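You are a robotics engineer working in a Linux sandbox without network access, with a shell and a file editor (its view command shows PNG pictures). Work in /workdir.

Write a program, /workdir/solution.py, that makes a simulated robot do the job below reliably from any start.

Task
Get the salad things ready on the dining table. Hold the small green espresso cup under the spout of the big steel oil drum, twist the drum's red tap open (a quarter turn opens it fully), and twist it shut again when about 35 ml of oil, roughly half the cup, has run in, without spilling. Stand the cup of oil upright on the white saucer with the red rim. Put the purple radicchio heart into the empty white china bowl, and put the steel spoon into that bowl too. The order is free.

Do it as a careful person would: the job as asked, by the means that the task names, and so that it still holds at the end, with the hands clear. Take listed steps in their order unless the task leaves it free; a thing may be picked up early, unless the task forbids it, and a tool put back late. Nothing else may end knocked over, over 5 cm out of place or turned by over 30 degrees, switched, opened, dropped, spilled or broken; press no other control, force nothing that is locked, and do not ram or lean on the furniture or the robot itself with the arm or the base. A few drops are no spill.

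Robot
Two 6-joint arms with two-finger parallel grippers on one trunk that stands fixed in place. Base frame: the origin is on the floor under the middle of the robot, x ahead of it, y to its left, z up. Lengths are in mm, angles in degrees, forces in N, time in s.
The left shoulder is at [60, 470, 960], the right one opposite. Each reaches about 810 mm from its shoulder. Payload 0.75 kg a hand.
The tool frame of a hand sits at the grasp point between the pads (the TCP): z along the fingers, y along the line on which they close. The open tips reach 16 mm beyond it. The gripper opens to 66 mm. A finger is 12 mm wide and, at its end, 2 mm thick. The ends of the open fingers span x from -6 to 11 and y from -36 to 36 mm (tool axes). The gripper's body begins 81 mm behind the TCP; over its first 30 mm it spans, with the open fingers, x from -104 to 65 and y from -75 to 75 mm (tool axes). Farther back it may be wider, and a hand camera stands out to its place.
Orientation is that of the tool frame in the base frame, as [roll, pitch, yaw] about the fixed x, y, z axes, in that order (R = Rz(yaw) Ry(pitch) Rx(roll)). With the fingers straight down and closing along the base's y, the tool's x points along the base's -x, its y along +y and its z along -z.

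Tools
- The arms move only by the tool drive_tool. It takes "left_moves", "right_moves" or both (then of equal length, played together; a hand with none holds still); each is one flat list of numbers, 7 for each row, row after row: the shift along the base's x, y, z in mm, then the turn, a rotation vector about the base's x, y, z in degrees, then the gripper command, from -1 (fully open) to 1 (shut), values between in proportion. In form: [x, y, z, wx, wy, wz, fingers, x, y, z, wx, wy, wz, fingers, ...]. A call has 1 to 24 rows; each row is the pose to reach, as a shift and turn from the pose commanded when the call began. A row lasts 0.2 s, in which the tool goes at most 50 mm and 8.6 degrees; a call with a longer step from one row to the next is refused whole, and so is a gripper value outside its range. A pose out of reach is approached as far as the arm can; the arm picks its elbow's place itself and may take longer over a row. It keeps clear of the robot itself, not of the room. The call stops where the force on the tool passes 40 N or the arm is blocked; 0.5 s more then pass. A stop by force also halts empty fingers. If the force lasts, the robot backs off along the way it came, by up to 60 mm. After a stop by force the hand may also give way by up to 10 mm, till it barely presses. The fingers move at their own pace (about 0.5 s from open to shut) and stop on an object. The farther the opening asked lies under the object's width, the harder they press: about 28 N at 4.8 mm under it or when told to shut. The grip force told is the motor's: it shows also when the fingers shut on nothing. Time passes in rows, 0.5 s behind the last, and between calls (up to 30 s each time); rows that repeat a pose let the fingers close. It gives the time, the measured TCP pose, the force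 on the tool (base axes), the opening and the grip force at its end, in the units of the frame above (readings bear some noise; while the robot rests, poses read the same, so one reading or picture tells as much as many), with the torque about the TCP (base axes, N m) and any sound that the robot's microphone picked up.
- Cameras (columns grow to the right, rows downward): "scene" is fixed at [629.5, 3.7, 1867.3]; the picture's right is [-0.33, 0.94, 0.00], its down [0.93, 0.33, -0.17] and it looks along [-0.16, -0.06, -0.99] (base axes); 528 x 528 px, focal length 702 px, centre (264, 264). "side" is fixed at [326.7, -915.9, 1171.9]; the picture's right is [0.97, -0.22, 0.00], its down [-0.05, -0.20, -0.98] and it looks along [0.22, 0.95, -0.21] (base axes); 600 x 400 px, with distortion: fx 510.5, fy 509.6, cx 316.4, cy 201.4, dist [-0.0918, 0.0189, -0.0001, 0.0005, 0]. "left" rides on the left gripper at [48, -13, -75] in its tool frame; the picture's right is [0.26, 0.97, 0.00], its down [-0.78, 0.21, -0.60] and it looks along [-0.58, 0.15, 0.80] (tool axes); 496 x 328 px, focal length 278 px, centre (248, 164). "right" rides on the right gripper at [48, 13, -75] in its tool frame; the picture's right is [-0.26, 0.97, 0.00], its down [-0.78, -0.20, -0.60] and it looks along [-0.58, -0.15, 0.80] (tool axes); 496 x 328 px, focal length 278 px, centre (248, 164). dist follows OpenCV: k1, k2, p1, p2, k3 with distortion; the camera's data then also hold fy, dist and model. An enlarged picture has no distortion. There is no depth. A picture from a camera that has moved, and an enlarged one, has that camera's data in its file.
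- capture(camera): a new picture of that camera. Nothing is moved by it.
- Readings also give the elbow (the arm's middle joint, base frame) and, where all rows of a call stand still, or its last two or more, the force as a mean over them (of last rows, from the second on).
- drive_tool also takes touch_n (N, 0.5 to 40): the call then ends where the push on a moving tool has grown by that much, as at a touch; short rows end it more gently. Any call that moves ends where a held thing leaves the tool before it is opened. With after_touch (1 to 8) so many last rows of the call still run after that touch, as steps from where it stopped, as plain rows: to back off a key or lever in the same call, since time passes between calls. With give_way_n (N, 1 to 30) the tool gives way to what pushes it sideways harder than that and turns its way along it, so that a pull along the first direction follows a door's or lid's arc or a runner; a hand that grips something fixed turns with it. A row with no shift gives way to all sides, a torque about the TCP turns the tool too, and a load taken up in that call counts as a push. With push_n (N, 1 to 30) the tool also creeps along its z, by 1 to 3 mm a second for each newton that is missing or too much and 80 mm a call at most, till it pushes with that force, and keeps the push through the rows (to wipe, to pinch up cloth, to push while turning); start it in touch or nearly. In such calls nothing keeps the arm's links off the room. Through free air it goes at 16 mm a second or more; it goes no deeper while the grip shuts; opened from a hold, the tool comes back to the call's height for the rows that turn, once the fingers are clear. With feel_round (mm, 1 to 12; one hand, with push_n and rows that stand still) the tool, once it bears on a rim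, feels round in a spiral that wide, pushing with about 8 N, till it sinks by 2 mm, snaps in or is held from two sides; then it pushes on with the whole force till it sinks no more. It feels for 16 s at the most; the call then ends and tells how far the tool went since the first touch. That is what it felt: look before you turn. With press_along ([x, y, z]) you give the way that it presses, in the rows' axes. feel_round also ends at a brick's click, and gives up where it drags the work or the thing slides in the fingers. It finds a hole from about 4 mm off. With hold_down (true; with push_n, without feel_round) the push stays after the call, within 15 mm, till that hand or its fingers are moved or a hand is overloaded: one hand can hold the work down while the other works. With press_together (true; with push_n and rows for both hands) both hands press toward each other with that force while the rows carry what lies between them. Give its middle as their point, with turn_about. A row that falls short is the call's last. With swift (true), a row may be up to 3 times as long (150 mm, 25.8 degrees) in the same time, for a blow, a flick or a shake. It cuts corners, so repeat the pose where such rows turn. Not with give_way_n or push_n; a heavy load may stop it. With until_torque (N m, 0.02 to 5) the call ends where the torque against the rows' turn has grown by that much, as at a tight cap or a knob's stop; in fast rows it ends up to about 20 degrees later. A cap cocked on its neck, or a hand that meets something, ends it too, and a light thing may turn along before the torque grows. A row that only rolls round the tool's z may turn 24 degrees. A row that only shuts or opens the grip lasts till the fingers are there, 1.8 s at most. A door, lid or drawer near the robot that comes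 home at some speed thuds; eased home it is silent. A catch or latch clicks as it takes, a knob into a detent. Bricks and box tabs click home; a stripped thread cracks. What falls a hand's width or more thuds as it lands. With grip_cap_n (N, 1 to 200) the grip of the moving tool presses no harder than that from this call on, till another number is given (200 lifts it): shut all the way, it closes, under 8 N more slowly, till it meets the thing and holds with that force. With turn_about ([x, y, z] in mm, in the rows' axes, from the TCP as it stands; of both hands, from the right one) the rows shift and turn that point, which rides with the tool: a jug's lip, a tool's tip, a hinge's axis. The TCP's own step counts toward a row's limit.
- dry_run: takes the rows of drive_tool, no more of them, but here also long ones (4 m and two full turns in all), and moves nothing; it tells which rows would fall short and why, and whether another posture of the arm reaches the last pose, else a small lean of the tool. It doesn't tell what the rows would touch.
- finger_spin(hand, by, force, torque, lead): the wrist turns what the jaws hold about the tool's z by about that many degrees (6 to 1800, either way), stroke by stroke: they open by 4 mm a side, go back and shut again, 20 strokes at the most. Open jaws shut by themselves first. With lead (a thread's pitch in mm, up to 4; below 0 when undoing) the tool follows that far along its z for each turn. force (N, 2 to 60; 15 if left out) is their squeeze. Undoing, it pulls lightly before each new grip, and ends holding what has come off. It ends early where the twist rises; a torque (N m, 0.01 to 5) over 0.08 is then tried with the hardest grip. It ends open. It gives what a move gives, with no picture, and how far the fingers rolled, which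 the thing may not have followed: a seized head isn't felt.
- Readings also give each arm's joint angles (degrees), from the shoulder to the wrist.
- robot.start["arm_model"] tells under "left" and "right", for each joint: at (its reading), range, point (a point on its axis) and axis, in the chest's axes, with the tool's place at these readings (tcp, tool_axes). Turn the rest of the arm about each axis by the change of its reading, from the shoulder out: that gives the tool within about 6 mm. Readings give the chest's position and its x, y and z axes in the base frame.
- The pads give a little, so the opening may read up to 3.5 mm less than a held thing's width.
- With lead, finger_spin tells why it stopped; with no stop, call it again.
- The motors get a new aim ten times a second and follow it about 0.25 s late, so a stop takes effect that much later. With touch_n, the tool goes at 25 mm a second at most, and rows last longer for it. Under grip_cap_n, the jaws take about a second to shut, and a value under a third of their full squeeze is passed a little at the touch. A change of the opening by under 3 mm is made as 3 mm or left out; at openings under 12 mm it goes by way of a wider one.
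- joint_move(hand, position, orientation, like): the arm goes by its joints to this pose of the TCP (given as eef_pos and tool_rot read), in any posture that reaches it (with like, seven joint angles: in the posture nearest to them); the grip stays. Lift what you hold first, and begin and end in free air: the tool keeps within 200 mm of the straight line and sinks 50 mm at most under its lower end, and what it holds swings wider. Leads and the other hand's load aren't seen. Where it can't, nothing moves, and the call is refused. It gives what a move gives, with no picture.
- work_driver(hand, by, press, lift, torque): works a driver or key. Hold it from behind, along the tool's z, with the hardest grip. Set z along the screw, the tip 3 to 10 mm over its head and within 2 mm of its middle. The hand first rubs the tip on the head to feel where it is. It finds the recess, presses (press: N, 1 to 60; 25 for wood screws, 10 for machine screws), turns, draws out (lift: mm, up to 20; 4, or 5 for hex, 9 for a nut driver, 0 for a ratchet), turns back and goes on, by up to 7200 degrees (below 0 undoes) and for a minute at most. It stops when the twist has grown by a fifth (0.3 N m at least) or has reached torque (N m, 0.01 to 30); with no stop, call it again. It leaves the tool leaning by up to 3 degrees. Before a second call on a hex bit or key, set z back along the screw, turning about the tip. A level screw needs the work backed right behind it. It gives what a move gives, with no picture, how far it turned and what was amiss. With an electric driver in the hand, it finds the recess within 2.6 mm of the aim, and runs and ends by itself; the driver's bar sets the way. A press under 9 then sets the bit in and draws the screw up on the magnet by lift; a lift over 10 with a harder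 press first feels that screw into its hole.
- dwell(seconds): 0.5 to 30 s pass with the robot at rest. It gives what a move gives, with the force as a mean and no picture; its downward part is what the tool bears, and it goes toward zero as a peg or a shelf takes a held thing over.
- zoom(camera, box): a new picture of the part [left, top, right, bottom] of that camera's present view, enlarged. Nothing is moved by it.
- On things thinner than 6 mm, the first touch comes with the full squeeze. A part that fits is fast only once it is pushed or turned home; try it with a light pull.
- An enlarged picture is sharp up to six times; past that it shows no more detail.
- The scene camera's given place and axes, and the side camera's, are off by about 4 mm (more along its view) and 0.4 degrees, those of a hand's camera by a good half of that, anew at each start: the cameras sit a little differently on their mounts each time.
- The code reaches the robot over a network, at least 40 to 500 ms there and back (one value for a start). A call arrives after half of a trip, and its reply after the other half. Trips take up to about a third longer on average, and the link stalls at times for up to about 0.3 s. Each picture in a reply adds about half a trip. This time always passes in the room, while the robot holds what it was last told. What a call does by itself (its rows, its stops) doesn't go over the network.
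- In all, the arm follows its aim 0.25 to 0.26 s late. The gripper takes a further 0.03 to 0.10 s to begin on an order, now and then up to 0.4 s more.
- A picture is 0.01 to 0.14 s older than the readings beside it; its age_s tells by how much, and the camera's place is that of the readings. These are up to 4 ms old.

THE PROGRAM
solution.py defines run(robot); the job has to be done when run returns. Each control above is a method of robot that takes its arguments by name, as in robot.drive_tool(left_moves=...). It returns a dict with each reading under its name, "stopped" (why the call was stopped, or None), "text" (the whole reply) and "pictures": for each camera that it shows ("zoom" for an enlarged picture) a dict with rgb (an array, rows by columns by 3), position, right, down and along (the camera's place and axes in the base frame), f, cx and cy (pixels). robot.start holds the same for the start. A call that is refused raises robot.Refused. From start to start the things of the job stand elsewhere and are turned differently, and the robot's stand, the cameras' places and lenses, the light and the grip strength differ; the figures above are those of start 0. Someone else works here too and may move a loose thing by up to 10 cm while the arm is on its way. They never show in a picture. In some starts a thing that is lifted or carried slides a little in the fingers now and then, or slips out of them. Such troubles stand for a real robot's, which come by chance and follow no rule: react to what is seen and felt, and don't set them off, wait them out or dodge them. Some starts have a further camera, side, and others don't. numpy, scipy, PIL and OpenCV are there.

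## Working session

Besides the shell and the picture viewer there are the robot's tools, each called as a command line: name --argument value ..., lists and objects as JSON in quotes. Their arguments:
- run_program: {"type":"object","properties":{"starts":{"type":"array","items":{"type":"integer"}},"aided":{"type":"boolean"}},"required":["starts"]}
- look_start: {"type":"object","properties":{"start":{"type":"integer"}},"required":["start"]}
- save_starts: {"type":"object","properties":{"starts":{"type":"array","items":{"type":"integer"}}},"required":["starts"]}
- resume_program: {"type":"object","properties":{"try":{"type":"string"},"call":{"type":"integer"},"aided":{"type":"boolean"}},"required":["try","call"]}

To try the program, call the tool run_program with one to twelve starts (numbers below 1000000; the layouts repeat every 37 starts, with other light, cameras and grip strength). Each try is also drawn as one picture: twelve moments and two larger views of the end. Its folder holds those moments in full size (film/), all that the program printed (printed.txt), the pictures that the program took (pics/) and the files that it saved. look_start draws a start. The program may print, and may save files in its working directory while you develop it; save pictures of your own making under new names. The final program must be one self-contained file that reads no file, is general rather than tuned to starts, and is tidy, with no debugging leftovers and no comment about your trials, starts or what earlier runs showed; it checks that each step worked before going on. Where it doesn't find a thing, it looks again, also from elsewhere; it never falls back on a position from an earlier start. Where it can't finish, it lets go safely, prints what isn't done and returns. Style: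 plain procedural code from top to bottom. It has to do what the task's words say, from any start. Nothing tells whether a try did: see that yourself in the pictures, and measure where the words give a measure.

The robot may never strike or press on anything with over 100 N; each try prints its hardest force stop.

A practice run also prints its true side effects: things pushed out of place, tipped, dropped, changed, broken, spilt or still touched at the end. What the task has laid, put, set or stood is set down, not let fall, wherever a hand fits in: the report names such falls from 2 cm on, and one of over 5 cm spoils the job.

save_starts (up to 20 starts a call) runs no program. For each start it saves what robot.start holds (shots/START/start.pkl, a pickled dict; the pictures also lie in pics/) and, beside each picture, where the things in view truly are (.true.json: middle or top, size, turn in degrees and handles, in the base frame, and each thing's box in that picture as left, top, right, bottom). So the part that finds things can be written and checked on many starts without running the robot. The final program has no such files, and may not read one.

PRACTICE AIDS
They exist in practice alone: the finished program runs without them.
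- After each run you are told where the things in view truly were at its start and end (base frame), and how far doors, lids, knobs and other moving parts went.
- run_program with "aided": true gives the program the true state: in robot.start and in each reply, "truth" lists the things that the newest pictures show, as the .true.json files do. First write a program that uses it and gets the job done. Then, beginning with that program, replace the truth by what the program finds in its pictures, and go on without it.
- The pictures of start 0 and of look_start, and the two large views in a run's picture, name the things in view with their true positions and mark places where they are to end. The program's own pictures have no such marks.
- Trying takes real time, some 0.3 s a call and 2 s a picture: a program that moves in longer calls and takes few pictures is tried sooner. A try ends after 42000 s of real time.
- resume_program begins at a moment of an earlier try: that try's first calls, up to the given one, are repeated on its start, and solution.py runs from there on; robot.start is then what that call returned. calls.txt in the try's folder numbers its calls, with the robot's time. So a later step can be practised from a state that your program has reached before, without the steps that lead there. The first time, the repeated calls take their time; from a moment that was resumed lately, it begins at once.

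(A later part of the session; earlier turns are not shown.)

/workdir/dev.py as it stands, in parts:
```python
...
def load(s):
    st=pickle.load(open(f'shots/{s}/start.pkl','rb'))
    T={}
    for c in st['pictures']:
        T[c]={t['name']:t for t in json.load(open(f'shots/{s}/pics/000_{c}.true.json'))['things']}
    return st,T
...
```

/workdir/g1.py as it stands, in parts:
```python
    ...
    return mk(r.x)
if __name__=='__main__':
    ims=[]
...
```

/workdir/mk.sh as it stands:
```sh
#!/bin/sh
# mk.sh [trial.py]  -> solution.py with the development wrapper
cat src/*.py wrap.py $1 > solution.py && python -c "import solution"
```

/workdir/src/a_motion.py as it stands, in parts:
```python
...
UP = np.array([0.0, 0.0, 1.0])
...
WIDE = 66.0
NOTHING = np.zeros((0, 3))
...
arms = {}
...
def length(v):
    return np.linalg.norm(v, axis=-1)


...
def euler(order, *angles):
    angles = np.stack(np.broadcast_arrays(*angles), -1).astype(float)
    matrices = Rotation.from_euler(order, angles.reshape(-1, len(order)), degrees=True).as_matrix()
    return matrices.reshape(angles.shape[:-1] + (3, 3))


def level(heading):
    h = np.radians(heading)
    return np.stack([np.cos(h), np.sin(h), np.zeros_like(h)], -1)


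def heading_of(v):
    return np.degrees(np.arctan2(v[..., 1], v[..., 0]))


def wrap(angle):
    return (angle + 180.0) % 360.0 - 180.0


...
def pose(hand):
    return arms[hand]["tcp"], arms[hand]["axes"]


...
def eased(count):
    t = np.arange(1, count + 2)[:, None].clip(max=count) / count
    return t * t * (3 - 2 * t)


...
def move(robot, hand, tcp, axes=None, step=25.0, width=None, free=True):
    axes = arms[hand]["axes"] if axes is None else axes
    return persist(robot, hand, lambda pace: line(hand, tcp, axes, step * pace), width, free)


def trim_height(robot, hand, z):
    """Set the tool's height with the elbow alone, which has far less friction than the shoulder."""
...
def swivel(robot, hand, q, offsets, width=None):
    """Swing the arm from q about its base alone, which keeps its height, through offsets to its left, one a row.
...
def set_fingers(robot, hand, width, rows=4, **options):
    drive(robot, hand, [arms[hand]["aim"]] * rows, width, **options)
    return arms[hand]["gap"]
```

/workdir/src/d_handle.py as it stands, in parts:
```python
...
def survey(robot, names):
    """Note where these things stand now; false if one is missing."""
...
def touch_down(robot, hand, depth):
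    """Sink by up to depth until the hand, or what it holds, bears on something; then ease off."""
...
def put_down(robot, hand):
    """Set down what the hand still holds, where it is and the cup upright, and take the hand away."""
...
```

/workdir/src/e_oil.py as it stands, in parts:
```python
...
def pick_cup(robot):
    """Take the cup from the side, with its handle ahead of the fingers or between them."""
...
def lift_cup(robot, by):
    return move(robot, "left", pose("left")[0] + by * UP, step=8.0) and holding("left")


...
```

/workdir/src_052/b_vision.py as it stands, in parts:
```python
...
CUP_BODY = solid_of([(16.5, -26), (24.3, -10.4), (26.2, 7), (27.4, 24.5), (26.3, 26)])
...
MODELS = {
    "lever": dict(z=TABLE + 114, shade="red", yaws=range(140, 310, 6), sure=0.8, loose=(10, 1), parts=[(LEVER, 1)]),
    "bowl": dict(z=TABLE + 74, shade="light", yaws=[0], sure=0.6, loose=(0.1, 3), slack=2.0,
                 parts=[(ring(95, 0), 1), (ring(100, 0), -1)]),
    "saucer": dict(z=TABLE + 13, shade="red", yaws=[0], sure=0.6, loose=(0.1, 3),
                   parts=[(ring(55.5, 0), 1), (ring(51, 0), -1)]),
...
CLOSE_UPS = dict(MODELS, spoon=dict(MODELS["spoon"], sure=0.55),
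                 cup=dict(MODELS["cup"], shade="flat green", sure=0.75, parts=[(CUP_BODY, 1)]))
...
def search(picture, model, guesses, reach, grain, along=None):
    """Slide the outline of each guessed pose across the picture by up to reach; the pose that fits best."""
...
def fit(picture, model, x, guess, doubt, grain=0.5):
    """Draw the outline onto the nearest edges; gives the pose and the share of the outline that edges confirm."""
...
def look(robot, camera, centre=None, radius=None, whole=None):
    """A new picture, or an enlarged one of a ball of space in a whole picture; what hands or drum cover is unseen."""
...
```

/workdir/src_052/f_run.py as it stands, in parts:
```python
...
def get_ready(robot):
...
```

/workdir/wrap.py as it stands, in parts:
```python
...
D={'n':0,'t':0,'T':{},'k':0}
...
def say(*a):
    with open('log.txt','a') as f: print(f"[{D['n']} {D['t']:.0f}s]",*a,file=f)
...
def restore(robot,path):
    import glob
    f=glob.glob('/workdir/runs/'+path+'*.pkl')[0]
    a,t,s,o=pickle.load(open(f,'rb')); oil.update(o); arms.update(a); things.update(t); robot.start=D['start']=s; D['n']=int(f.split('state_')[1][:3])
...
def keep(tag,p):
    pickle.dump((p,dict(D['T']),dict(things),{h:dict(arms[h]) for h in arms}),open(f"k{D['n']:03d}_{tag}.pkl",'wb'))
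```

```bash
cd /workdir; cat > tr14.py <<'E'

import os,glob,re
def pick_state(robot,pattern):
    for f in sorted(glob.glob('/workdir/runs/'+pattern)):
        a=pickle.load(open(f,'rb'))[0]
        if all(length(a[h]['tcp']-robot.start[h+'_eef_pos'])<0.6 for h in a): return f
def rel(robot,tag):
    robot.capture(camera='left'); t=D['T']['espresso cup']; tcp,axes=pose('left')
    h=heading_of(axes[:,2]); d=np.array(t['centre'])-tcp
    say('REL',tag,'ahead/left/up',np.array([d@level(h),d@level(h+90),d[2]]),'yaw',round(wrap(t['yaw']-h)),'tilt',t['tilt'],'foot',t['foot_top_z'],'gap',arms['left']['gap'])
def trial(robot):
    f=pick_state(robot,'066_*/state_*_[pf]i*_cup.pkl'); say('STATE',f)
    restore(robot,f[len('/workdir/runs/'):-4])
    rel(robot,'gripped')
    for k in range(8):
        lift_cup(robot,8.0); rel(robot,'lift')
    for k in range(12):
        swivel(robot,'left',arms['left']['joints'],(-15 if k<6 else 10)*eased(3)[:,0]); rel(robot,'swivel')
E
./mk.sh tr14.py
```

```text
(no output)
```

resume_program --try "runs/066_start220" --call 92 --aided true

```text
start 220: the program ran to its end; ended at 224 s after 41 calls; force stops 2, the hardest at 40 N; side effects: my cup tipped; my cup is still touched; picture: runs/067_start220/film.png
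truly, at the start (base frame, mm): espresso cup middle [458.0, 111.0, 816.0], turned -50.0 degrees; saucer middle [397.0, -30.0, 797.0], turned 133.0 degrees; radicchio heart middle [658.0, -35.0, 816.0], turned 135.0 degrees; china bowl middle [700.0, -219.0, 829.0], turned 135.0 degrees; spoon middle [519.0, -81.0, 799.0], turned -134.0 degrees; oil tap middle [592.0, 54.0, 904.0], turned to 0.0 degrees (shut 0.0, open 90.0)
truly, at the end (base frame, mm): espresso cup middle [415.0, 115.0, 841.0], turned -60.0 degrees; saucer middle [397.0, -30.0, 797.0], turned 133.0 degrees; radicchio heart middle [665.0, -201.0, 842.0], turned 106.0 degrees; china bowl middle [700.0, -222.0, 829.0], turned 132.0 degrees; spoon middle [726.0, -252.0, 839.0], turned 133.0 degrees; oil tap middle [592.0, 54.0, 904.0], turned to -0.0 degrees (shut 0.0, open 90.0); board game box middle [743.0, 205.0, 816.0], turned 135.0 degrees; oil drum middle [718.0, 181.0, 1032.0], turned -45.0 degrees
truly, parts that move: oil tap turns from 0 (shut) to 90 (open) degrees: 0 at the start, 0 to 0 on the way, -0 at the end
```

```bash
cd /workdir; grep -E "REL|STATE" runs/067_start220/log.txt | cut -c1-200; grep -n STOPPED runs/066_start220/log.txt | cut -c1-150
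```

```text
[0 178s] STATE /workdir/runs/066_start220/state_092_pick_cup.pkl
[93 178s] REL gripped ahead/left/up [ 18.5 -18.   -6.3] yaw -34 tilt 0 foot [790.0, 842.0] gap 51.8
[95 180s] REL lift ahead/left/up [ 19.  -18.1  -6.5] yaw -33 tilt 0 foot [797.0, 850.0] gap 51.8
[97 183s] REL lift ahead/left/up [ 18.6 -17.   -6.9] yaw -33 tilt 1 foot [804.0, 857.0] gap 51.8
[99 185s] REL lift ahead/left/up [ 19.1 -17.3  -6.4] yaw -34 tilt 1 foot [809.0, 863.0] gap 51.8
[101 188s] REL lift ahead/left/up [ 10.8 -17.1 -24.7] yaw -43 tilt 36 foot [776.0, 874.0] gap 53.4
[103 190s] REL lift ahead/left/up [ 11.  -16.3 -25.2] yaw -43 tilt 36 foot [783.0, 880.0] gap 53.4
[105 192s] REL lift ahead/left/up [ 11.5 -16.8 -24.4] yaw -43 tilt 36 foot [792.0, 890.0] gap 53.4
[107 194s] REL lift ahead/left/up [ 10.9 -15.4 -24.7] yaw -43 tilt 36 foot [800.0, 898.0] gap 53.4
[109 197s] REL lift ahead/left/up [ 10.2 -15.2 -25. ] yaw -43 tilt 36 foot [807.0, 905.0] gap 53.4
[111 199s] REL swivel ahead/left/up [ 10.5 -15.7 -25.2] yaw -43 tilt 37 foot [807.0, 905.0] gap 53.4
[113 201s] REL swivel ahead/left/up [ 10.  -15.6 -25.5] yaw -44 tilt 37 foot [805.0, 904.0] gap 53.4
[115 203s] REL swivel ahead/left/up [ 10.1 -16.  -25.9] yaw -43 tilt 37 foot [804.0, 903.0] gap 53.4
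[117 206s] REL swivel ahead/left/up [  9.8 -15.3 -25.1] yaw -43 tilt 38 foot [803.0, 902.0] gap 53.4
[119 208s] REL swivel ahead/left/up [ 10.2 -15.2 -25.7] yaw -44 tilt 38 foot [801.0, 901.0] gap 53.4
[121 210s] REL swivel ahead/left/up [ 10.4 -15.8 -25.9] yaw -44 tilt 38 foot [800.0, 900.0] gap 53.4
[123 212s] REL swivel ahead/left/up [  9.7 -15.3 -26.1] yaw -44 tilt 39 foot [798.0, 898.0] gap 53.4
[125 214s] REL swivel ahead/left/up [  9.2 -14.9 -25.9] yaw -44 tilt 40 foot [796.0, 897.0] gap 53.4
[127 217s] REL swivel ahead/left/up [  8.9 -14.7 -26.6] yaw -44 tilt 40 foot [795.0, 896.0] gap 53.4
[129 219s] REL swivel ahead/left/up [  8.8 -14.5 -26.4] yaw -45 tilt 40 foot [793.0, 895.0] gap 53.4
[131 221s] REL swivel ahead/left/up [  8.3 -14.3 -26.1] yaw -45 tilt 41 foot [792.0, 893.0] gap 53.4
[133 223s] REL swivel ahead/left/up [  7.9 -13.4 -26.5] yaw -45 tilt 42 foot [790.0, 892.0] gap 53.4
30:[37 68s] STOPPED drive_tool stopped in row 6 (right hand): the force on the tool passed its limit at 40 N (the readings are from after the stop); t
33:[39 73s] STOPPED drive_tool stopped in row 4 (right hand): the force on the tool passed its limit at 40 N (the readings are from after the stop); t
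```

```bash
cd /workdir; head -10 tr14.py > tr_common.py; cat > tr15.tpl <<'E'
def trial(robot):
    f=pick_state(robot,'0[56]*/state_*_cup.pkl'); say('STATE',f)
    restore(robot,f[len('/workdir/runs/'):-4])
    tcp,axes=pose('left'); goal=tcp-@DZ@*UP+@DA@*level(heading_of(axes[:,2]))
    rel(robot,'old')
    for k in range(@N@):
        set_fingers(robot,'left',WIDE)
        move(robot,'left',goal,axes,step=6.0); trim_height(robot,'left',goal[2])
        set_fingers(robot,'left',0.0,8,grip_cap_n=@F@)
        rel(robot,'gripped')
        lift_cup(robot,45.0); rel(robot,'lift')
        robot.dwell(seconds=3); rel(robot,'wait')
        if D['T']['espresso cup']['tilt']>20: return
        move(robot,'left',goal+18*UP,axes,step=8.0); touch_down(robot,'left',50.0)
E
cat > v15.sh <<'E'
#!/bin/sh
sed "s/@DZ@/$1/; s/@DA@/$2/; s/@F@/$3/; s/@N@/$4/" tr15.tpl | cat tr_common.py - | sed "s/    say('REL',/    print(/" > tr15.py; ./mk.sh tr15.py
E
chmod +x v15.sh; cat tr_common.py; ./v15.sh 0 0 200.0 4
```

```text
import os,glob,re
def pick_state(robot,pattern):
    for f in sorted(glob.glob('/workdir/runs/'+pattern)):
        a=pickle.load(open(f,'rb'))[0]
        if all(length(a[h]['tcp']-robot.start[h+'_eef_pos'])<0.6 for h in a): return f
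def rel(robot,tag):
    robot.capture(camera='left'); t=D['T']['espresso cup']; tcp,axes=pose('left')
    h=heading_of(axes[:,2]); d=np.array(t['centre'])-tcp
    say('REL',tag,'ahead/left/up',np.array([d@level(h),d@level(h+90),d[2]]),'yaw',round(wrap(t['yaw']-h)),'tilt',t['tilt'],'foot',t['foot_top_z'],'gap',arms['left']['gap'])
```

resume_program --try "runs/066_start220" --call 92 --aided true

```text
start 220: the program ran to its end; ended at 222 s after 23 calls; force stops 0; side effects: my cup is still touched; picture: runs/068_start220/film.png
truly, at the start (base frame, mm): espresso cup middle [458.0, 111.0, 816.0], turned -50.0 degrees; saucer middle [397.0, -30.0, 797.0], turned 133.0 degrees; radicchio heart middle [658.0, -35.0, 816.0], turned 135.0 degrees; china bowl middle [700.0, -219.0, 829.0], turned 135.0 degrees; spoon middle [519.0, -81.0, 799.0], turned -134.0 degrees; oil tap middle [592.0, 54.0, 904.0], turned to 0.0 degrees (shut 0.0, open 90.0)
truly, at the end (base frame, mm): espresso cup middle [456.0, 116.0, 841.0], turned -59.0 degrees; saucer middle [397.0, -30.0, 797.0], turned 133.0 degrees; radicchio heart middle [665.0, -201.0, 842.0], turned 106.0 degrees; china bowl middle [700.0, -222.0, 829.0], turned 132.0 degrees; spoon middle [726.0, -252.0, 839.0], turned 133.0 degrees; oil tap middle [592.0, 54.0, 904.0], turned to -0.0 degrees (shut 0.0, open 90.0); board game box middle [743.0, 205.0, 816.0], turned 135.0 degrees; oil drum middle [718.0, 181.0, 1032.0], turned -45.0 degrees
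truly, parts that move: oil tap turns from 0 (shut) to 90 (open) degrees: 0 at the start, 0 to 0 on the way, -0 at the end
old ahead/left/up [ 18.5 -18.   -6.3] yaw -34 tilt 0 foot [790.0, 842.0] gap 51.8
gripped ahead/left/up [ 18.8 -18.1  -5.2] yaw -34 tilt 0 foot [790.0, 842.0] gap 51.2
lift ahead/left/up [ 20.1 -16.6  -4.9] yaw -33 tilt 0 foot [834.0, 887.0] gap 51.2
wait ahead/left/up [ 21.1 -16.3  -2.9] yaw -33 tilt 0 foot [836.0, 888.0] gap 51.2
gripped ahead/left/up [ 20.8 -18.1  -7.1] yaw -34 tilt 0 foot [790.0, 843.0] gap 51.4
lift ahead/left/up [ 14.1 -17.  -26.3] yaw -43 tilt 34 foot [791.0, 887.0] gap 53.1
wait ahead/left/up [ 15.3 -17.7 -24.3] yaw -43 tilt 34 foot [793.0, 889.0] gap 53.1
```

```bash
cd /workdir; ./v15.sh 10 0 15.0 6
```

```text
(no output)
```

resume_program --try "runs/066_start220" --call 92 --aided true

```text
start 220: the program ran to its end; ended at 255 s after 38 calls; force stops 0; side effects: my cup tipped; picture: runs/069_start220/film.png
truly, at the start (base frame, mm): espresso cup middle [458.0, 111.0, 816.0], turned -50.0 degrees; saucer middle [397.0, -30.0, 797.0], turned 133.0 degrees; radicchio heart middle [658.0, -35.0, 816.0], turned 135.0 degrees; china bowl middle [700.0, -219.0, 829.0], turned 135.0 degrees; spoon middle [519.0, -81.0, 799.0], turned -134.0 degrees; oil tap middle [592.0, 54.0, 904.0], turned to 0.0 degrees (shut 0.0, open 90.0)
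truly, at the end (base frame, mm): espresso cup middle [468.0, 112.0, 811.0], turned -68.0 degrees; saucer middle [397.0, -30.0, 797.0], turned 133.0 degrees; radicchio heart middle [665.0, -201.0, 842.0], turned 106.0 degrees; china bowl middle [700.0, -222.0, 829.0], turned 132.0 degrees; spoon middle [726.0, -252.0, 839.0], turned 133.0 degrees; oil tap middle [592.0, 54.0, 904.0], turned to -0.0 degrees (shut 0.0, open 90.0); board game box middle [743.0, 205.0, 816.0], turned 135.0 degrees; oil drum middle [718.0, 181.0, 1032.0], turned -45.0 degrees
truly, parts that move: oil tap turns from 0 (shut) to 90 (open) degrees: 0 at the start, 0 to 0 on the way, -0 at the end
old ahead/left/up [ 18.5 -18.   -6.3] yaw -34 tilt 0 foot [790.0, 842.0] gap 51.8
gripped ahead/left/up [ 18.4 -18.6   4.3] yaw -34 tilt 0 foot [790.0, 842.0] gap 50.2
lift ahead/left/up [ 18.9 -16.4   4.5] yaw -33 tilt 0 foot [834.0, 887.0] gap 50.0
wait ahead/left/up [ 18.  -16.7   5.5] yaw -33 tilt 0 foot [834.0, 887.0] gap 50.0
gripped ahead/left/up [ 19.  -18.4   1.9] yaw -33 tilt 0 foot [790.0, 842.0] gap 50.5
lift ahead/left/up [ 19.1 -16.7   1.7] yaw -34 tilt 1 foot [833.0, 886.0] gap 50.5
wait ahead/left/up [ 19.1 -16.7   2.7] yaw -33 tilt 1 foot [834.0, 887.0] gap 50.5
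gripped ahead/left/up [ 24.1 -18.8   3.6] yaw -37 tilt 0 foot [790.0, 843.0] gap 49.8
lift ahead/left/up [ 28.1 -18.3 -45.3] yaw -52 tilt 69 foot [760.0, 862.0] gap 0.0
wait ahead/left/up [ 28.1 -18.3 -45.3] yaw -52 tilt 69 foot [760.0, 862.0] gap 0.0
```

```bash
cd /workdir
cat > tr16.py <<'E'

GRIPS=[(14,-2,30),(4,5,38),(6,-2,36)]
def body(t): return np.array(t['centre'])-11*level(t['yaw'])*np.cos(np.radians(t['tilt']))
def rel(robot,tag):
    p=look(robot,'left'); t=dict(D['T']['espresso cup']); tcp,axes=pose('left'); keep('held',p)
    return (np.array(t['centre'])-tcp)@axes,t,arms['left']['gap']
def trial(robot):
    get_ready(robot); survey(robot,MODELS)
    if not pick_cup(robot): return
    A=arms['left']; tcp0,axes0=pose('left'); h=heading_of(axes0[:,2])
    c0=body(rel(robot,'')[1])
    for k in range(18):
        up,ahead,dip=GRIPS[(k+int(c0[0]))%len(GRIPS)]
        set_fingers(robot,'left',WIDE)
        robot.capture(camera='left'); t=D['T']['espresso cup']
        if t['tilt']>15: say('EVENT fallen',t); return
        if length(body(t)-c0)>25:
            put_down(robot,'left')
            if not pick_cup(robot): return
            tcp0,axes0=pose('left'); h=heading_of(axes0[:,2]); c0=body(rel(robot,'')[1]); continue
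        goal=tcp0+body(t)-c0+(up-14)*UP+(ahead+2)*level(h); axes=axes0@euler('Y',dip-30.0)
        move(robot,'left',goal,axes,step=6.0); trim_height(robot,'left',goal[2])
        set_fingers(robot,'left',0.0,8,grip_cap_n=15.0); A['load']=CUP_BODY[::3]*0; A['held_gap']=A['gap']
        a,ta,ga=rel(robot,'')
        lift_cup(robot,30.0)
        swivel(robot,'left',A['joints'],15*np.sin(np.linspace(0,2*np.pi,22)))
        b,tb,gb=rel(robot,'')
        say('EVENT' if length(b-a)>5 or tb['tilt']>6 else 'CYCLE',k,(up,ahead,dip),'shift',b-a,'tilt',ta['tilt'],tb['tilt'],'gap',ga,gb,'handle',round(wrap(ta['yaw']-h)))
        if gb<40:
            set_fingers(robot,'left',WIDE); A['load']=NOTHING; continue
        if tb['tilt']>14:
            move(robot,'left',pose('left')[0],pose('left')[1]@euler('Y',6.0),step=8.0)
            t2=rel(robot,'')[1]; s=1 if t2['tilt']<tb['tilt'] else -1
            say('EVENT   mouth','toward hand' if s>0 else 'away')
            move(robot,'left',pose('left')[0],pose('left')[1]@euler('Y',max(s*t2['tilt'],-dip+6)),step=8.0)
        touch_down(robot,'left',70.0)
E
./mk.sh tr16.py
```

```text
(no output)
```

run_program --starts '[220,249,36,38,95,172,58,61,174,45,158,92]' --aided true

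```text
start 220: the program ran to its end; ended at 617 s after 306 calls; force stops 0; side effects: my cup is still touched; picture: runs/070_start220/film.png
truly, at the start (base frame, mm): espresso cup middle [458.0, 111.0, 816.0], turned -50.0 degrees; saucer middle [397.0, -30.0, 797.0], turned 133.0 degrees; radicchio heart middle [658.0, -35.0, 816.0], turned 135.0 degrees; china bowl middle [700.0, -219.0, 829.0], turned 135.0 degrees; spoon middle [519.0, -81.0, 799.0], turned -134.0 degrees; oil tap middle [592.0, 54.0, 904.0], turned to 0.0 degrees (shut 0.0, open 90.0)
truly, at the end (base frame, mm): espresso cup middle [459.0, 111.0, 816.0], turned -54.0 degrees; saucer middle [397.0, -30.0, 797.0], turned 133.0 degrees; radicchio heart middle [658.0, -35.0, 816.0], turned 135.0 degrees; china bowl middle [700.0, -219.0, 829.0], turned 135.0 degrees; spoon middle [519.0, -81.0, 799.0], turned -134.0 degrees; oil tap middle [592.0, 54.0, 904.0], turned to 0.0 degrees (shut 0.0, open 90.0); board game box middle [743.0, 205.0, 816.0], turned 135.0 degrees; oil drum middle [718.0, 181.0, 1032.0], turned -45.0 degrees
truly, parts that move: oil tap turns from 0 (shut) to 90 (open) degrees: 0 at the start, 0 to 0 on the way, 0 at the end

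start 249: the program ran to its end; ended at 549 s after 320 calls; force stops 0; side effects: my cup is still touched; picture: runs/070_start249/film.png
truly, at the start (base frame, mm): espresso cup middle [460.0, 205.0, 816.0], turned 135.0 degrees; saucer middle [410.0, 83.0, 797.0], turned -155.0 degrees; radicchio heart middle [658.0, 35.0, 816.0], turned 135.0 degrees; china bowl middle [700.0, -148.0, 829.0], turned 135.0 degrees; spoon middle [507.0, 4.0, 799.0], turned -126.0 degrees; oil tap middle [592.0, 125.0, 904.0], turned to 0.0 degrees (shut 0.0, open 90.0)
truly, at the end (base frame, mm): espresso cup middle [464.0, 158.0, 816.0], turned 136.0 degrees; saucer middle [409.0, 84.0, 797.0], turned -157.0 degrees; radicchio heart middle [658.0, 35.0, 816.0], turned 135.0 degrees; china bowl middle [700.0, -148.0, 829.0], turned 135.0 degrees; spoon middle [507.0, 4.0, 799.0], turned -126.0 degrees; oil tap middle [592.0, 125.0, 904.0], turned to 0.0 degrees (shut 0.0, open 90.0); board game box middle [743.0, 276.0, 816.0], turned 135.0 degrees; oil drum middle [718.0, 252.0, 1032.0], turned -45.0 degrees
truly, parts that move: oil tap turns from 0 (shut) to 90 (open) degrees: 0 at the start, 0 to 0 on the way, 0 at the end

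start 36: the program ran to its end; ended at 716 s after 322 calls; force stops 0; side effects: spilled 3259 ml or g; spilled 179 ml, which were soaked up; my cup is still touched; something was spilt; picture: runs/070_start36/film.png
truly, at the start (base frame, mm): espresso cup middle [541.0, 20.0, 816.0], turned 142.0 degrees; saucer middle [390.0, -8.0, 797.0], turned -100.0 degrees; radicchio heart middle [658.0, -35.0, 816.0], turned 135.0 degrees; china bowl middle [700.0, -219.0, 829.0], turned 135.0 degrees; spoon middle [523.0, -119.0, 799.0], turned 49.0 degrees; oil tap middle [592.0, 54.0, 904.0], turned to 0.0 degrees (shut 0.0, open 90.0)
truly, at the end (base frame, mm): espresso cup middle [514.0, 21.0, 816.0], turned 158.0 degrees; saucer middle [390.0, -8.0, 797.0], turned -100.0 degrees; radicchio heart middle [658.0, -35.0, 816.0], turned 135.0 degrees; china bowl middle [700.0, -219.0, 829.0], turned 135.0 degrees; spoon middle [523.0, -119.0, 799.0], turned 49.0 degrees; oil tap middle [606.0, 46.0, 904.0], turned to 38.1 degrees (shut 0.0, open 90.0); board game box middle [743.0, 204.0, 816.0], turned 135.0 degrees; oil drum middle [718.0, 179.0, 1032.0], turned -45.0 degrees; peach middle [905.0, -31.0, 918.0], turned 40.0 degrees; peach middle [899.0, -109.0, 915.0], turned -85.0 degrees; peach middle [933.0, -76.0, 968.0], turned -130.0 degrees; wooden riser middle [965.0, -74.0, 824.0], turned 135.0 degrees
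truly, parts that move: oil tap turns from 0 (shut) to 90 (open) degrees: 0 at the start, 0 to 38.1 on the way, 38.1 at the end

start 38: the program ran to its end; ended at 723 s after 350 calls; force stops 0; side effects: my cup is still touched; picture: runs/070_start38/film.png
truly, at the start (base frame, mm): espresso cup middle [460.0, 134.0, 816.0], turned 135.0 degrees; saucer middle [354.0, 48.0, 797.0], turned 89.0 degrees; radicchio heart middle [658.0, -35.0, 816.0], turned 135.0 degrees; china bowl middle [700.0, -219.0, 829.0], turned 135.0 degrees; spoon middle [515.0, -81.0, 799.0], turned -72.0 degrees; oil tap middle [592.0, 54.0, 904.0], turned to 0.0 degrees (shut 0.0, open 90.0)
truly, at the end (base frame, mm): espresso cup middle [443.0, 146.0, 816.0], turned 146.0 degrees; saucer middle [354.0, 48.0, 797.0], turned 89.0 degrees; radicchio heart middle [658.0, -35.0, 816.0], turned 135.0 degrees; china bowl middle [700.0, -219.0, 829.0], turned 135.0 degrees; spoon middle [515.0, -81.0, 799.0], turned -72.0 degrees; oil tap middle [592.0, 54.0, 904.0], turned to 0.0 degrees (shut 0.0, open 90.0); board game box middle [743.0, 205.0, 816.0], turned 135.0 degrees; oil drum middle [718.0, 181.0, 1032.0], turned -45.0 degrees
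truly, parts that move: oil tap turns from 0 (shut) to 90 (open) degrees: 0 at the start, 0 to 0 on the way, 0 at the end

start 95: the program ran to its end; ended at 456 s after 296 calls; force stops 0; side effects: none; picture: runs/070_start95/film.png
truly, at the start (base frame, mm): espresso cup middle [458.0, 103.0, 816.0], turned -48.0 degrees; saucer middle [382.0, 28.0, 797.0], turned 135.0 degrees; radicchio heart middle [658.0, -35.0, 816.0], turned 135.0 degrees; china bowl middle [700.0, -219.0, 829.0], turned 135.0 degrees; spoon middle [491.0, -75.0, 799.0], turned -138.0 degrees; oil tap middle [592.0, 54.0, 904.0], turned to 0.0 degrees (shut 0.0, open 90.0)
truly, at the end (base frame, mm): espresso cup middle [455.0, 14.0, 816.0], turned -57.0 degrees; saucer middle [369.0, 24.0, 797.0], turned 123.0 degrees; radicchio heart middle [658.0, -35.0, 816.0], turned 135.0 degrees; china bowl middle [700.0, -219.0, 829.0], turned 135.0 degrees; spoon middle [491.0, -75.0, 799.0], turned -138.0 degrees; oil tap middle [592.0, 54.0, 904.0], turned to 0.0 degrees (shut 0.0, open 90.0); board game box middle [743.0, 205.0, 816.0], turned 135.0 degrees; oil drum middle [718.0, 181.0, 1032.0], turned -45.0 degrees
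truly, parts that move: oil tap turns from 0 (shut) to 90 (open) degrees: 0 at the start, 0 to 0 on the way, 0 at the end

start 172: the program ran to its end; ended at 494 s after 318 calls; force stops 0; side effects: my cup is still touched; picture: runs/070_start172/film.png
truly, at the start (base frame, mm): espresso cup middle [460.0, 134.0, 816.0], turned 135.0 degrees; saucer middle [375.0, -4.0, 797.0], turned 35.0 degrees; radicchio heart middle [658.0, -35.0, 816.0], turned 135.0 degrees; china bowl middle [700.0, -219.0, 829.0], turned 135.0 degrees; spoon middle [532.0, -137.0, 799.0], turned 30.0 degrees; oil tap middle [592.0, 54.0, 904.0], turned to 0.0 degrees (shut 0.0, open 90.0)
truly, at the end (base frame, mm): espresso cup middle [466.0, 84.0, 816.0], turned 123.0 degrees; saucer middle [375.0, -4.0, 797.0], turned 35.0 degrees; radicchio heart middle [658.0, -35.0, 816.0], turned 135.0 degrees; china bowl middle [700.0, -219.0, 829.0], turned 135.0 degrees; spoon middle [532.0, -137.0, 799.0], turned 30.0 degrees; oil tap middle [592.0, 54.0, 904.0], turned to 0.0 degrees (shut 0.0, open 90.0); board game box middle [743.0, 205.0, 816.0], turned 135.0 degrees; oil drum middle [718.0, 181.0, 1032.0], turned -45.0 degrees
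truly, parts that move: oil tap turns from 0 (shut) to 90 (open) degrees: 0 at the start, 0 to 0 on the way, 0 at the end

start 58: the program ran to its end; ended at 578 s after 352 calls; force stops 0; side effects: my cup is still touched; picture: runs/070_start58/film.png
truly, at the start (base frame, mm): espresso cup middle [458.0, 103.0, 816.0], turned -48.0 degrees; saucer middle [382.0, 28.0, 797.0], turned 135.0 degrees; radicchio heart middle [658.0, -35.0, 816.0], turned 135.0 degrees; china bowl middle [700.0, -219.0, 829.0], turned 135.0 degrees; spoon middle [491.0, -75.0, 799.0], turned -138.0 degrees; oil tap middle [592.0, 54.0, 904.0], turned to 0.0 degrees (shut 0.0, open 90.0)
truly, at the end (base frame, mm): espresso cup middle [425.0, -19.0, 816.0], turned -53.0 degrees; saucer middle [341.0, 18.0, 797.0], turned 113.0 degrees; radicchio heart middle [658.0, -35.0, 816.0], turned 135.0 degrees; china bowl middle [700.0, -219.0, 829.0], turned 135.0 degrees; spoon middle [491.0, -75.0, 799.0], turned -138.0 degrees; oil tap middle [592.0, 54.0, 904.0], turned to 0.0 degrees (shut 0.0, open 90.0); board game box middle [743.0, 205.0, 816.0], turned 135.0 degrees; oil drum middle [718.0, 181.0, 1032.0], turned -45.0 degrees
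truly, parts that move: oil tap turns from 0 (shut) to 90 (open) degrees: 0 at the start, 0 to 0 on the way, 0 at the end

start 61: the program ran to its end; ended at 549 s after 330 calls; force stops 0; side effects: my cup is still touched; picture: runs/070_start61/film.png
truly, at the start (base frame, mm): espresso cup middle [460.0, 134.0, 816.0], turned 135.0 degrees; saucer middle [375.0, -4.0, 797.0], turned 35.0 degrees; radicchio heart middle [658.0, -35.0, 816.0], turned 135.0 degrees; china bowl middle [700.0, -219.0, 829.0], turned 135.0 degrees; spoon middle [532.0, -137.0, 799.0], turned 30.0 degrees; oil tap middle [592.0, 54.0, 904.0], turned to 0.0 degrees (shut 0.0, open 90.0)
truly, at the end (base frame, mm): espresso cup middle [457.0, 74.0, 816.0], turned 114.0 degrees; saucer middle [375.0, -4.0, 797.0], turned 35.0 degrees; radicchio heart middle [658.0, -35.0, 816.0], turned 135.0 degrees; china bowl middle [700.0, -219.0, 829.0], turned 135.0 degrees; spoon middle [532.0, -137.0, 799.0], turned 30.0 degrees; oil tap middle [592.0, 54.0, 904.0], turned to 0.0 degrees (shut 0.0, open 90.0); board game box middle [743.0, 205.0, 816.0], turned 135.0 degrees; oil drum middle [718.0, 181.0, 1032.0], turned -45.0 degrees
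truly, parts that move: oil tap turns from 0 (shut) to 90 (open) degrees: 0 at the start, 0 to 0 on the way, 0 at the end

start 174: the program ran to its end; ended at 501 s after 302 calls; force stops 0; side effects: my cup is still touched; picture: runs/070_start174/film.png
truly, at the start (base frame, mm): espresso cup middle [517.0, 118.0, 816.0], turned -31.0 degrees; saucer middle [453.0, 28.0, 797.0], turned 135.0 degrees; radicchio heart middle [673.0, -61.0, 816.0], turned -149.0 degrees; china bowl middle [771.0, -219.0, 829.0], turned 135.0 degrees; spoon middle [569.0, -17.0, 799.0], turned 54.0 degrees; oil tap middle [662.0, 55.0, 904.0], turned to 0.0 degrees (shut 0.0, open 90.0)
truly, at the end (base frame, mm): espresso cup middle [532.0, 126.0, 816.0], turned -16.0 degrees; saucer middle [453.0, 28.0, 797.0], turned 135.0 degrees; radicchio heart middle [673.0, -61.0, 816.0], turned -149.0 degrees; china bowl middle [771.0, -219.0, 829.0], turned 135.0 degrees; spoon middle [569.0, -17.0, 799.0], turned 54.0 degrees; oil tap middle [662.0, 55.0, 904.0], turned to 0.0 degrees (shut 0.0, open 90.0); board game box middle [813.0, 205.0, 816.0], turned 135.0 degrees; oil drum middle [788.0, 181.0, 1032.0], turned -45.0 degrees
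truly, parts that move: oil tap turns from 0 (shut) to 90 (open) degrees: 0 at the start, 0 to 0 on the way, 0 at the end

start 45: the program ran to its end; ended at 578 s after 314 calls; force stops 0; side effects: my cup is still touched; picture: runs/070_start45/film.png
truly, at the start (base frame, mm): espresso cup middle [446.0, 131.0, 816.0], turned 132.0 degrees; saucer middle [363.0, 17.0, 797.0], turned -13.0 degrees; radicchio heart middle [658.0, -35.0, 816.0], turned 135.0 degrees; china bowl middle [700.0, -219.0, 829.0], turned 135.0 degrees; spoon middle [494.0, -99.0, 799.0], turned -167.0 degrees; oil tap middle [592.0, 54.0, 904.0], turned to 0.0 degrees (shut 0.0, open 90.0)
truly, at the end (base frame, mm): espresso cup middle [421.0, 124.0, 816.0], turned 129.0 degrees; saucer middle [363.0, 17.0, 797.0], turned -13.0 degrees; radicchio heart middle [658.0, -35.0, 816.0], turned 135.0 degrees; china bowl middle [700.0, -219.0, 829.0], turned 135.0 degrees; spoon middle [494.0, -99.0, 799.0], turned -167.0 degrees; oil tap middle [592.0, 54.0, 904.0], turned to 0.0 degrees (shut 0.0, open 90.0); board game box middle [743.0, 205.0, 816.0], turned 135.0 degrees; oil drum middle [718.0, 181.0, 1032.0], turned -45.0 degrees
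truly, parts that move: oil tap turns from 0 (shut) to 90 (open) degrees: 0 at the start, 0 to 0 on the way, 0 at the end

start 158: the program ran to its end; ended at 505 s after 306 calls; force stops 0; side effects: my cup is still touched; picture: runs/070_start158/film.png
truly, at the start (base frame, mm): espresso cup middle [460.0, 205.0, 816.0], turned 135.0 degrees; saucer middle [379.0, 65.0, 797.0], turned -64.0 degrees; radicchio heart middle [658.0, 35.0, 816.0], turned 135.0 degrees; china bowl middle [700.0, -148.0, 829.0], turned 135.0 degrees; spoon middle [487.0, 2.0, 799.0], turned 53.0 degrees; oil tap middle [592.0, 125.0, 904.0], turned to 0.0 degrees (shut 0.0, open 90.0)
truly, at the end (base frame, mm): espresso cup middle [484.0, 175.0, 816.0], turned 131.0 degrees; saucer middle [379.0, 65.0, 797.0], turned -64.0 degrees; radicchio heart middle [658.0, 35.0, 816.0], turned 135.0 degrees; china bowl middle [700.0, -148.0, 829.0], turned 135.0 degrees; spoon middle [487.0, 2.0, 799.0], turned 53.0 degrees; oil tap middle [592.0, 125.0, 904.0], turned to 0.0 degrees (shut 0.0, open 90.0); board game box middle [743.0, 276.0, 816.0], turned 135.0 degrees; oil drum middle [718.0, 252.0, 1032.0], turned -45.0 degrees; peach middle [905.0, 39.0, 918.0], turned 40.0 degrees
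truly, parts that move: oil tap turns from 0 (shut) to 90 (open) degrees: 0 at the start, 0 to 0 on the way, 0 at the end

start 92: the program ran to its end; ended at 155 s after 99 calls; force stops 0; side effects: my cup tipped; picture: runs/070_start92/film.png
truly, at the start (base frame, mm): espresso cup middle [460.0, 134.0, 816.0], turned 135.0 degrees; saucer middle [403.0, 4.0, 797.0], turned 109.0 degrees; radicchio heart middle [658.0, -35.0, 816.0], turned 135.0 degrees; china bowl middle [700.0, -219.0, 829.0], turned 135.0 degrees; spoon middle [530.0, -132.0, 799.0], turned 36.0 degrees; oil tap middle [592.0, 54.0, 904.0], turned to 0.0 degrees (shut 0.0, open 90.0)
truly, at the end (base frame, mm): espresso cup middle [462.0, 154.0, 811.0], turned 71.0 degrees; saucer middle [403.0, 4.0, 797.0], turned 109.0 degrees; radicchio heart middle [658.0, -35.0, 816.0], turned 135.0 degrees; china bowl middle [700.0, -219.0, 829.0], turned 135.0 degrees; spoon middle [530.0, -132.0, 799.0], turned 36.0 degrees; oil tap middle [592.0, 54.0, 904.0], turned to 0.0 degrees (shut 0.0, open 90.0); board game box middle [743.0, 205.0, 816.0], turned 135.0 degrees; oil drum middle [718.0, 181.0, 1032.0], turned -45.0 degrees
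truly, parts that move: oil tap turns from 0 (shut) to 90 (open) degrees: 0 at the start, 0 to 0 on the way, 0 at the end
```

```bash
cd /workdir; grep -H "EVENT" runs/070_*/log.txt | sed 's/runs.070_start//; s/.log.txt//' | cut -c1-170; grep -c CYCLE runs/070_*/log.txt | tr '\n' ' '
```

```text
174:[50 67s] EVENT 1 (4, 5, 38) shift [7.7 2.3 3.6] tilt 0 6 gap 50.8 51.9 handle -16
220:[49 83s] EVENT 1 (14, -2, 30) shift [16.3  1.1  4.6] tilt 0 26 gap 51.5 53.7 handle -36
220:[51 86s] EVENT   mouth away
220:[81 149s] EVENT 3 (6, -2, 36) shift [9.8 2.2 7.6] tilt 0 22 gap 50.3 51.3 handle -40
220:[83 152s] EVENT   mouth away
220:[177 348s] EVENT 9 (6, -2, 36) shift [21.   3.5  9.9] tilt 1 45 gap 50.8 52.5 handle -41
220:[179 350s] EVENT   mouth away
249:[49 70s] EVENT 1 (14, -2, 30) shift [10.2  0.  18.7] tilt 0 33 gap 52.4 54.2 handle 144
249:[51 72s] EVENT   mouth toward hand
36:[49 95s] EVENT 1 (14, -2, 30) shift [17.7  0.6 27.6] tilt 0 35 gap 51.0 50.5 handle -173
36:[51 98s] EVENT   mouth toward hand
38:[50 87s] EVENT 1 (4, 5, 38) shift [14.4  2.6 24.2] tilt 0 62 gap 50.5 52.1 handle 150
38:[52 90s] EVENT   mouth toward hand
38:[109 210s] EVENT 3 (6, -2, 36) shift [8.  0.8 9.5] tilt 0 17 gap 53.5 54.5 handle 159
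38:[111 212s] EVENT   mouth toward hand
45:[113 198s] EVENT 5 (14, -2, 30) shift [12.1  0.5 17.3] tilt 0 29 gap 52.4 54.0 handle 149
45:[115 200s] EVENT   mouth toward hand
45:[248 457s] EVENT 14 (14, -2, 30) shift [10.4  1.4 15.7] tilt 0 27 gap 52.4 54.0 handle 150
45:[250 459s] EVENT   mouth toward hand
58:[49 66s] EVENT 1 (4, 5, 38) shift [ 3.9 -3.1  6.9] tilt 1 20 gap 51.1 52.5 handle -33
58:[51 68s] EVENT   mouth toward hand
61:[113 177s] EVENT 5 (4, 5, 38) shift [15.2  0.8 20.4] tilt 0 49 gap 50.4 52.2 handle 147
61:[115 179s] EVENT   mouth toward hand
61:[251 416s] EVENT 13 (14, -2, 30) shift [-4.1  0.8 -3. ] tilt 0 2 gap 51.6 50.4 handle 147
92:[81 124s] EVENT 3 (14, -2, 30) shift [ 7.9  1.9 15.2] tilt 0 28 gap 52.4 53.9 handle 147
92:[83 125s] EVENT   mouth toward hand
92:[96 151s] EVENT 4 (4, 5, 38) shift [26.2  8.5 23. ] tilt 0 84 gap 50.0 23.3 handle 145
92:[99 155s] EVENT fallen {'name': 'espresso cup', 'centre': [462.0, 154.0, 811.0], 'size': [77.0, 55.0, 52.0], 'yaw': 71.0, 'tilt': 85, 'foot_top_z': [765.0, 857.0]}
runs/070_start158/log.txt:17 runs/070_start172/log.txt:17 runs/070_start174/log.txt:17 runs/070_start220/log.txt:15 runs/070_start249/log.txt:16 runs/070_start36/log.txt:16 runs/070_start38/log.txt:15 runs/070_start45/log.txt:15 runs/070_start58/log.txt:14 runs/070_start61/log.txt:14 runs/070_start92/log.txt:3 runs/070_start95/log.txt:13 
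```

```bash
cd /workdir
cp -r src src_066; cat src/*.py > solution.py; python3 -c "import solution"
```

```text
(no output)
```

run_program --starts '[300]'

```text
start 300: the program ran to its end; ended at 440 s after 219 calls; force stops 0; side effects: none; picture: runs/071_start300/film.png
truly, at the start (base frame, mm): espresso cup middle [460.0, 134.0, 816.0], turned 135.0 degrees; saucer middle [494.0, 8.0, 797.0], turned -42.0 degrees; radicchio heart middle [658.0, -35.0, 816.0], turned 135.0 degrees; china bowl middle [700.0, -219.0, 829.0], turned 135.0 degrees; spoon middle [530.0, -136.0, 799.0], turned -151.0 degrees; oil tap middle [592.0, 54.0, 904.0], turned to 0.0 degrees (shut 0.0, open 90.0)
truly, at the end (base frame, mm): espresso cup middle [492.0, 14.0, 824.0], turned 101.0 degrees; saucer middle [494.0, 8.0, 797.0], turned -42.0 degrees; radicchio heart middle [661.0, -202.0, 838.0], turned 136.0 degrees; china bowl middle [701.0, -218.0, 829.0], turned 134.0 degrees; spoon middle [729.0, -246.0, 839.0], turned 133.0 degrees; oil drum middle [718.0, 181.0, 1032.0], turned -45.0 degrees
truly, parts that move: oil tap turns from 0 (shut) to 90 (open) degrees: 0 at the start, 0 to 0 on the way, -0 at the end
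```

```bash
cd /workdir; cat > tt2.py <<'E'
import glob,pickle,sys,time
from multiprocessing import Pool
exec(''.join(open(f).read() for f in sorted(glob.glob('src/*.py'))))
np.set_printoptions(precision=1,suppress=True,linewidth=200)
cases=[]
for i,f in enumerate(sorted(glob.glob('runs/070_*/k*_held.pkl')+glob.glob('runs/06[0-9]_*/k*_tilt.pkl'))):
    p,T,th,A=pickle.load(open(f,'rb')); t=T['espresso cup']
    if A['left']['gap']>45 and A['left']['gap']<60 and (t['tilt']>8 or i%9==0 or 'tilt' in f): cases.append((f,p,A['left'],t))
def one(c):
    f,p,A,t=c
    tcp,axes=A['tcp'],A['axes']; out=[]
    for model,tilts in ((CLOSE_UPS['cup'],range(-50,21,10)),(MODELS['cup'],range(20,71,10))):
        guesses=[np.r_[tcp-20*UP+ahead*axes[:,2],0,-tilt*axes[:2,1]] for ahead in range(-21,22,7) for tilt in tilts]
        cup=search(p,model,guesses,25.0,1.2)
        cup,q=fit(p,model,cup,cup,[10,10,10,0.1,15,15])
        out.append((q,-cup[4:]@axes[:2,1],length(cup[4:]),(cup[:3]-tcp)@axes))
    return out
if __name__=='__main__':
    with Pool(4) as pool: res=pool.map(one,cases)
    rows=sorted(zip(cases,res),key=lambda r:r[0][3]['tilt'])
    for (f,p,A,t),out in rows:
        b=max(out,key=lambda o:o[0])
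        if t['tilt']>8 or b[2]>8 or b[0]<0.85:
            print(f[5:-4].replace('_start','_'),'true',t['tilt'],*[f'| q{o[0]:.2f} {o[1]:4.0f} ({o[2]:.0f}) {o[3].round()}' for o in out],'BAD' if abs(abs(b[1])-t['tilt'])>9 else '')
    print(len(rows))
E
time python3 tt2.py
```

```text
064_35/k057_tilt true 0 | q1.02   -8 (9) [10.  2. 10.] | q0.75    4 (5) [10.  1.  5.] 
070_158/k265_held true 0 | q0.94   22 (22) [ 5. -0.  1.] | q0.64   12 (13) [ 4. -1. -4.] BAD
070_38/k154_held true 0 | q0.79  -40 (40) [ 4.  3. 10.] | q0.64   27 (28) [ 4.  5. 21.] BAD
070_38/k306_held true 0 | q0.85  -56 (57) [ 2.  1. 11.] | q0.67   35 (35) [ 6.  7. 16.] BAD
070_58/k031_held true 0 | q0.83  -20 (23) [13.  3. 18.] | q0.74   13 (13) [11.  0.  6.] BAD
070_58/k297_held true 0 | q1.09   -2 (8) [10. -1. 12.] | q0.71    8 (12) [10. -1.  6.] 
070_92/k034_held true 0 | q0.79  -56 (57) [ 8. -1. 13.] | q0.72   10 (13) [ 9. -1.  5.] BAD
064_35/k135_tilt true 1 | q1.02   -7 (9) [ 8.  2. 11.] | q0.74    6 (8) [ 8. -1.  5.] 
066_218/k177_tilt true 1 | q0.74   -5 (6) [ 9.  3. 17.] | q0.51   13 (13) [14.  9. -6.] 
070_220/k034_held true 1 | q0.79  -53 (54) [ 1. -0.  6.] | q0.70   13 (13) [ 3. -2. -5.] BAD
070_38/k227_held true 1 | q0.77  -43 (46) [11.  4. 13.] | q0.72   13 (13) [12.  3.  0.] BAD
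070_220/k224_held true 4 | q0.92  -49 (49) [ 0. -2.  6.] | q0.65   12 (12) [ 3. -2. -5.] BAD
066_221/k104_tilt true 9 | q1.03    7 (8) [15.  3.  7.] | q0.57   21 (22) [15.  0. -3.] 
070_38/k111_held true 11 | q0.90    8 (9) [ 8.  2. 12.] | q0.94    9 (9) [ 7.  2. 13.] 
070_58/k051_held true 15 | q0.48   -5 (6) [22.  1. 23.] | q1.03   18 (19) [15.  1. 11.] 
070_38/k109_held true 17 | q0.57   12 (12) [ 7.  3. 14.] | q0.74   15 (16) [ 6.  3. 13.] 
070_45/k250_held true 20 | q0.97   26 (26) [15. -0. 24.] | q1.03   23 (23) [14. -1. 26.] 
070_58/k049_held true 20 | q0.41   21 (22) [21.  2. 27.] | q1.04   24 (25) [15.  1. 11.] 
070_220/k081_held true 22 | q1.03  -36 (36) [ 6. -1. 13.] | q0.52   23 (23) [10. -0. 21.] BAD
070_92/k083_held true 22 | q0.78  -26 (26) [12. -3. 25.] | q0.99   23 (24) [14. -2. 23.] 
070_45/k115_held true 23 | q1.00   31 (31) [16.  1. 26.] | q1.06   26 (26) [15.  0. 27.] 
070_220/k049_held true 26 | q1.04  -26 (26) [22. -1.  8.] | q0.51   17 (17) [34.  1. 31.] 
064_35/k085_tilt true 27 | q1.00   30 (30) [ 7.  2. 22.] | q1.01   28 (28) [ 5.  2. 23.] 
064_35/k086_tilt true 27 | q1.00   31 (31) [ 6.  2. 22.] | q1.00   28 (28) [ 5.  2. 24.] 
070_249/k051_held true 27 | q0.97   30 (31) [13. -2. 26.] | q0.98   34 (34) [13. -2. 28.] 
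070_45/k248_held true 27 | q0.41    3 (9) [24.  2. 43.] | q1.01   30 (30) [13. -0. 27.] 
064_30/k084_tilt true 28 | q0.65  -31 (32) [ 5. -0. 20.] | q0.92   28 (28) [ 8. -1. 21.] 
064_33/k085_tilt true 28 | q0.74   -9 (10) [ 4.  2. 27.] | q0.91   29 (29) [ 9.  2. 22.] 
070_220/k083_held true 28 | q1.05  -42 (42) [ 6. -1. 12.] | q0.57   19 (19) [ 6.  3. 34.] BAD
070_92/k081_held true 28 | q0.39   15 (17) [24. -2. 46.] | q1.00   30 (30) [12. -2. 24.] 
066_220/k095_tilt true 29 | q1.07  -29 (29) [22. -0. 14.] | q0.68    9 (10) [34.  1. 33.] 
066_220/k096_tilt true 29 | q1.04  -28 (28) [22.  0. 14.] | q0.65   24 (26) [33. -2. 39.] 
070_36/k051_held true 29 | q1.03   28 (28) [24.  0. 25.] | q0.97   29 (29) [24.  0. 26.] 
070_45/k113_held true 29 | q0.71  -28 (29) [12. -1. 30.] | q0.99   32 (32) [16. -0. 26.] 
070_220/k051_held true 32 | q1.00  -32 (32) [22. -2.  8.] | q0.60   12 (13) [28.  8. 43.] 
070_249/k049_held true 33 | q0.39   -1 (2) [37. -0. 34.] | q0.77   39 (39) [ 9.  0. 34.] 
070_36/k049_held true 35 | q1.00   33 (33) [24.  0. 25.] | q0.96   33 (34) [24.  0. 26.] 
064_30/k029_tilt true 37 | q0.68   18 (19) [-1. -6. 23.] | q0.86   38 (38) [ 4. -1. 25.] 
064_30/k030_tilt true 37 | q0.67   16 (17) [-1. -5. 21.] | q0.84   38 (38) [ 4. -1. 25.] 
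064_35/k029_tilt true 42 | q0.81   36 (36) [-2.  3. 29.] | q0.87   46 (47) [-2.  2. 31.] 
064_35/k030_tilt true 42 | q0.87   36 (36) [-2.  3. 28.] | q0.88   47 (47) [-3.  3. 31.] 
070_61/k115_held true 42 | q0.90   32 (32) [22. -1.  6.] | q1.04   40 (40) [19. -1. 10.] 
064_33/k029_tilt true 43 | q0.84   35 (35) [-3.  3. 31.] | q0.94   49 (49) [-2.  3. 33.] 
064_33/k030_tilt true 43 | q0.84   35 (35) [-3.  3. 31.] | q0.93   50 (50) [-2.  3. 33.] 
070_220/k177_held true 45 | q1.03  -47 (47) [16. -1. 10.] | q0.13    8 (9) [-11.   3.  -0.] 
070_61/k113_held true 49 | q0.97   36 (36) [23. -1.  5.] | q1.03   46 (46) [19. -1. 10.] 
070_220/k179_held true 51 | q1.06  -53 (53) [15. -1. 10.] | q0.45   21 (23) [24.  4. 39.] 
070_38/k052_held true 57 | q0.96   16 (17) [25.  1. -1.] | q1.03   49 (49) [16.  1. 13.] 
070_38/k050_held true 62 | q0.90   24 (24) [25.  2.  1.] | q1.03   58 (58) [15.  2. 14.] 
066_249/k233_tilt true 65 | q0.77   25 (25) [11.  5. 25.] | q1.03   62 (62) [11. -1. 31.] 
109
real	0m10.654s
user	0m18.909s
sys	0m0.523s
```

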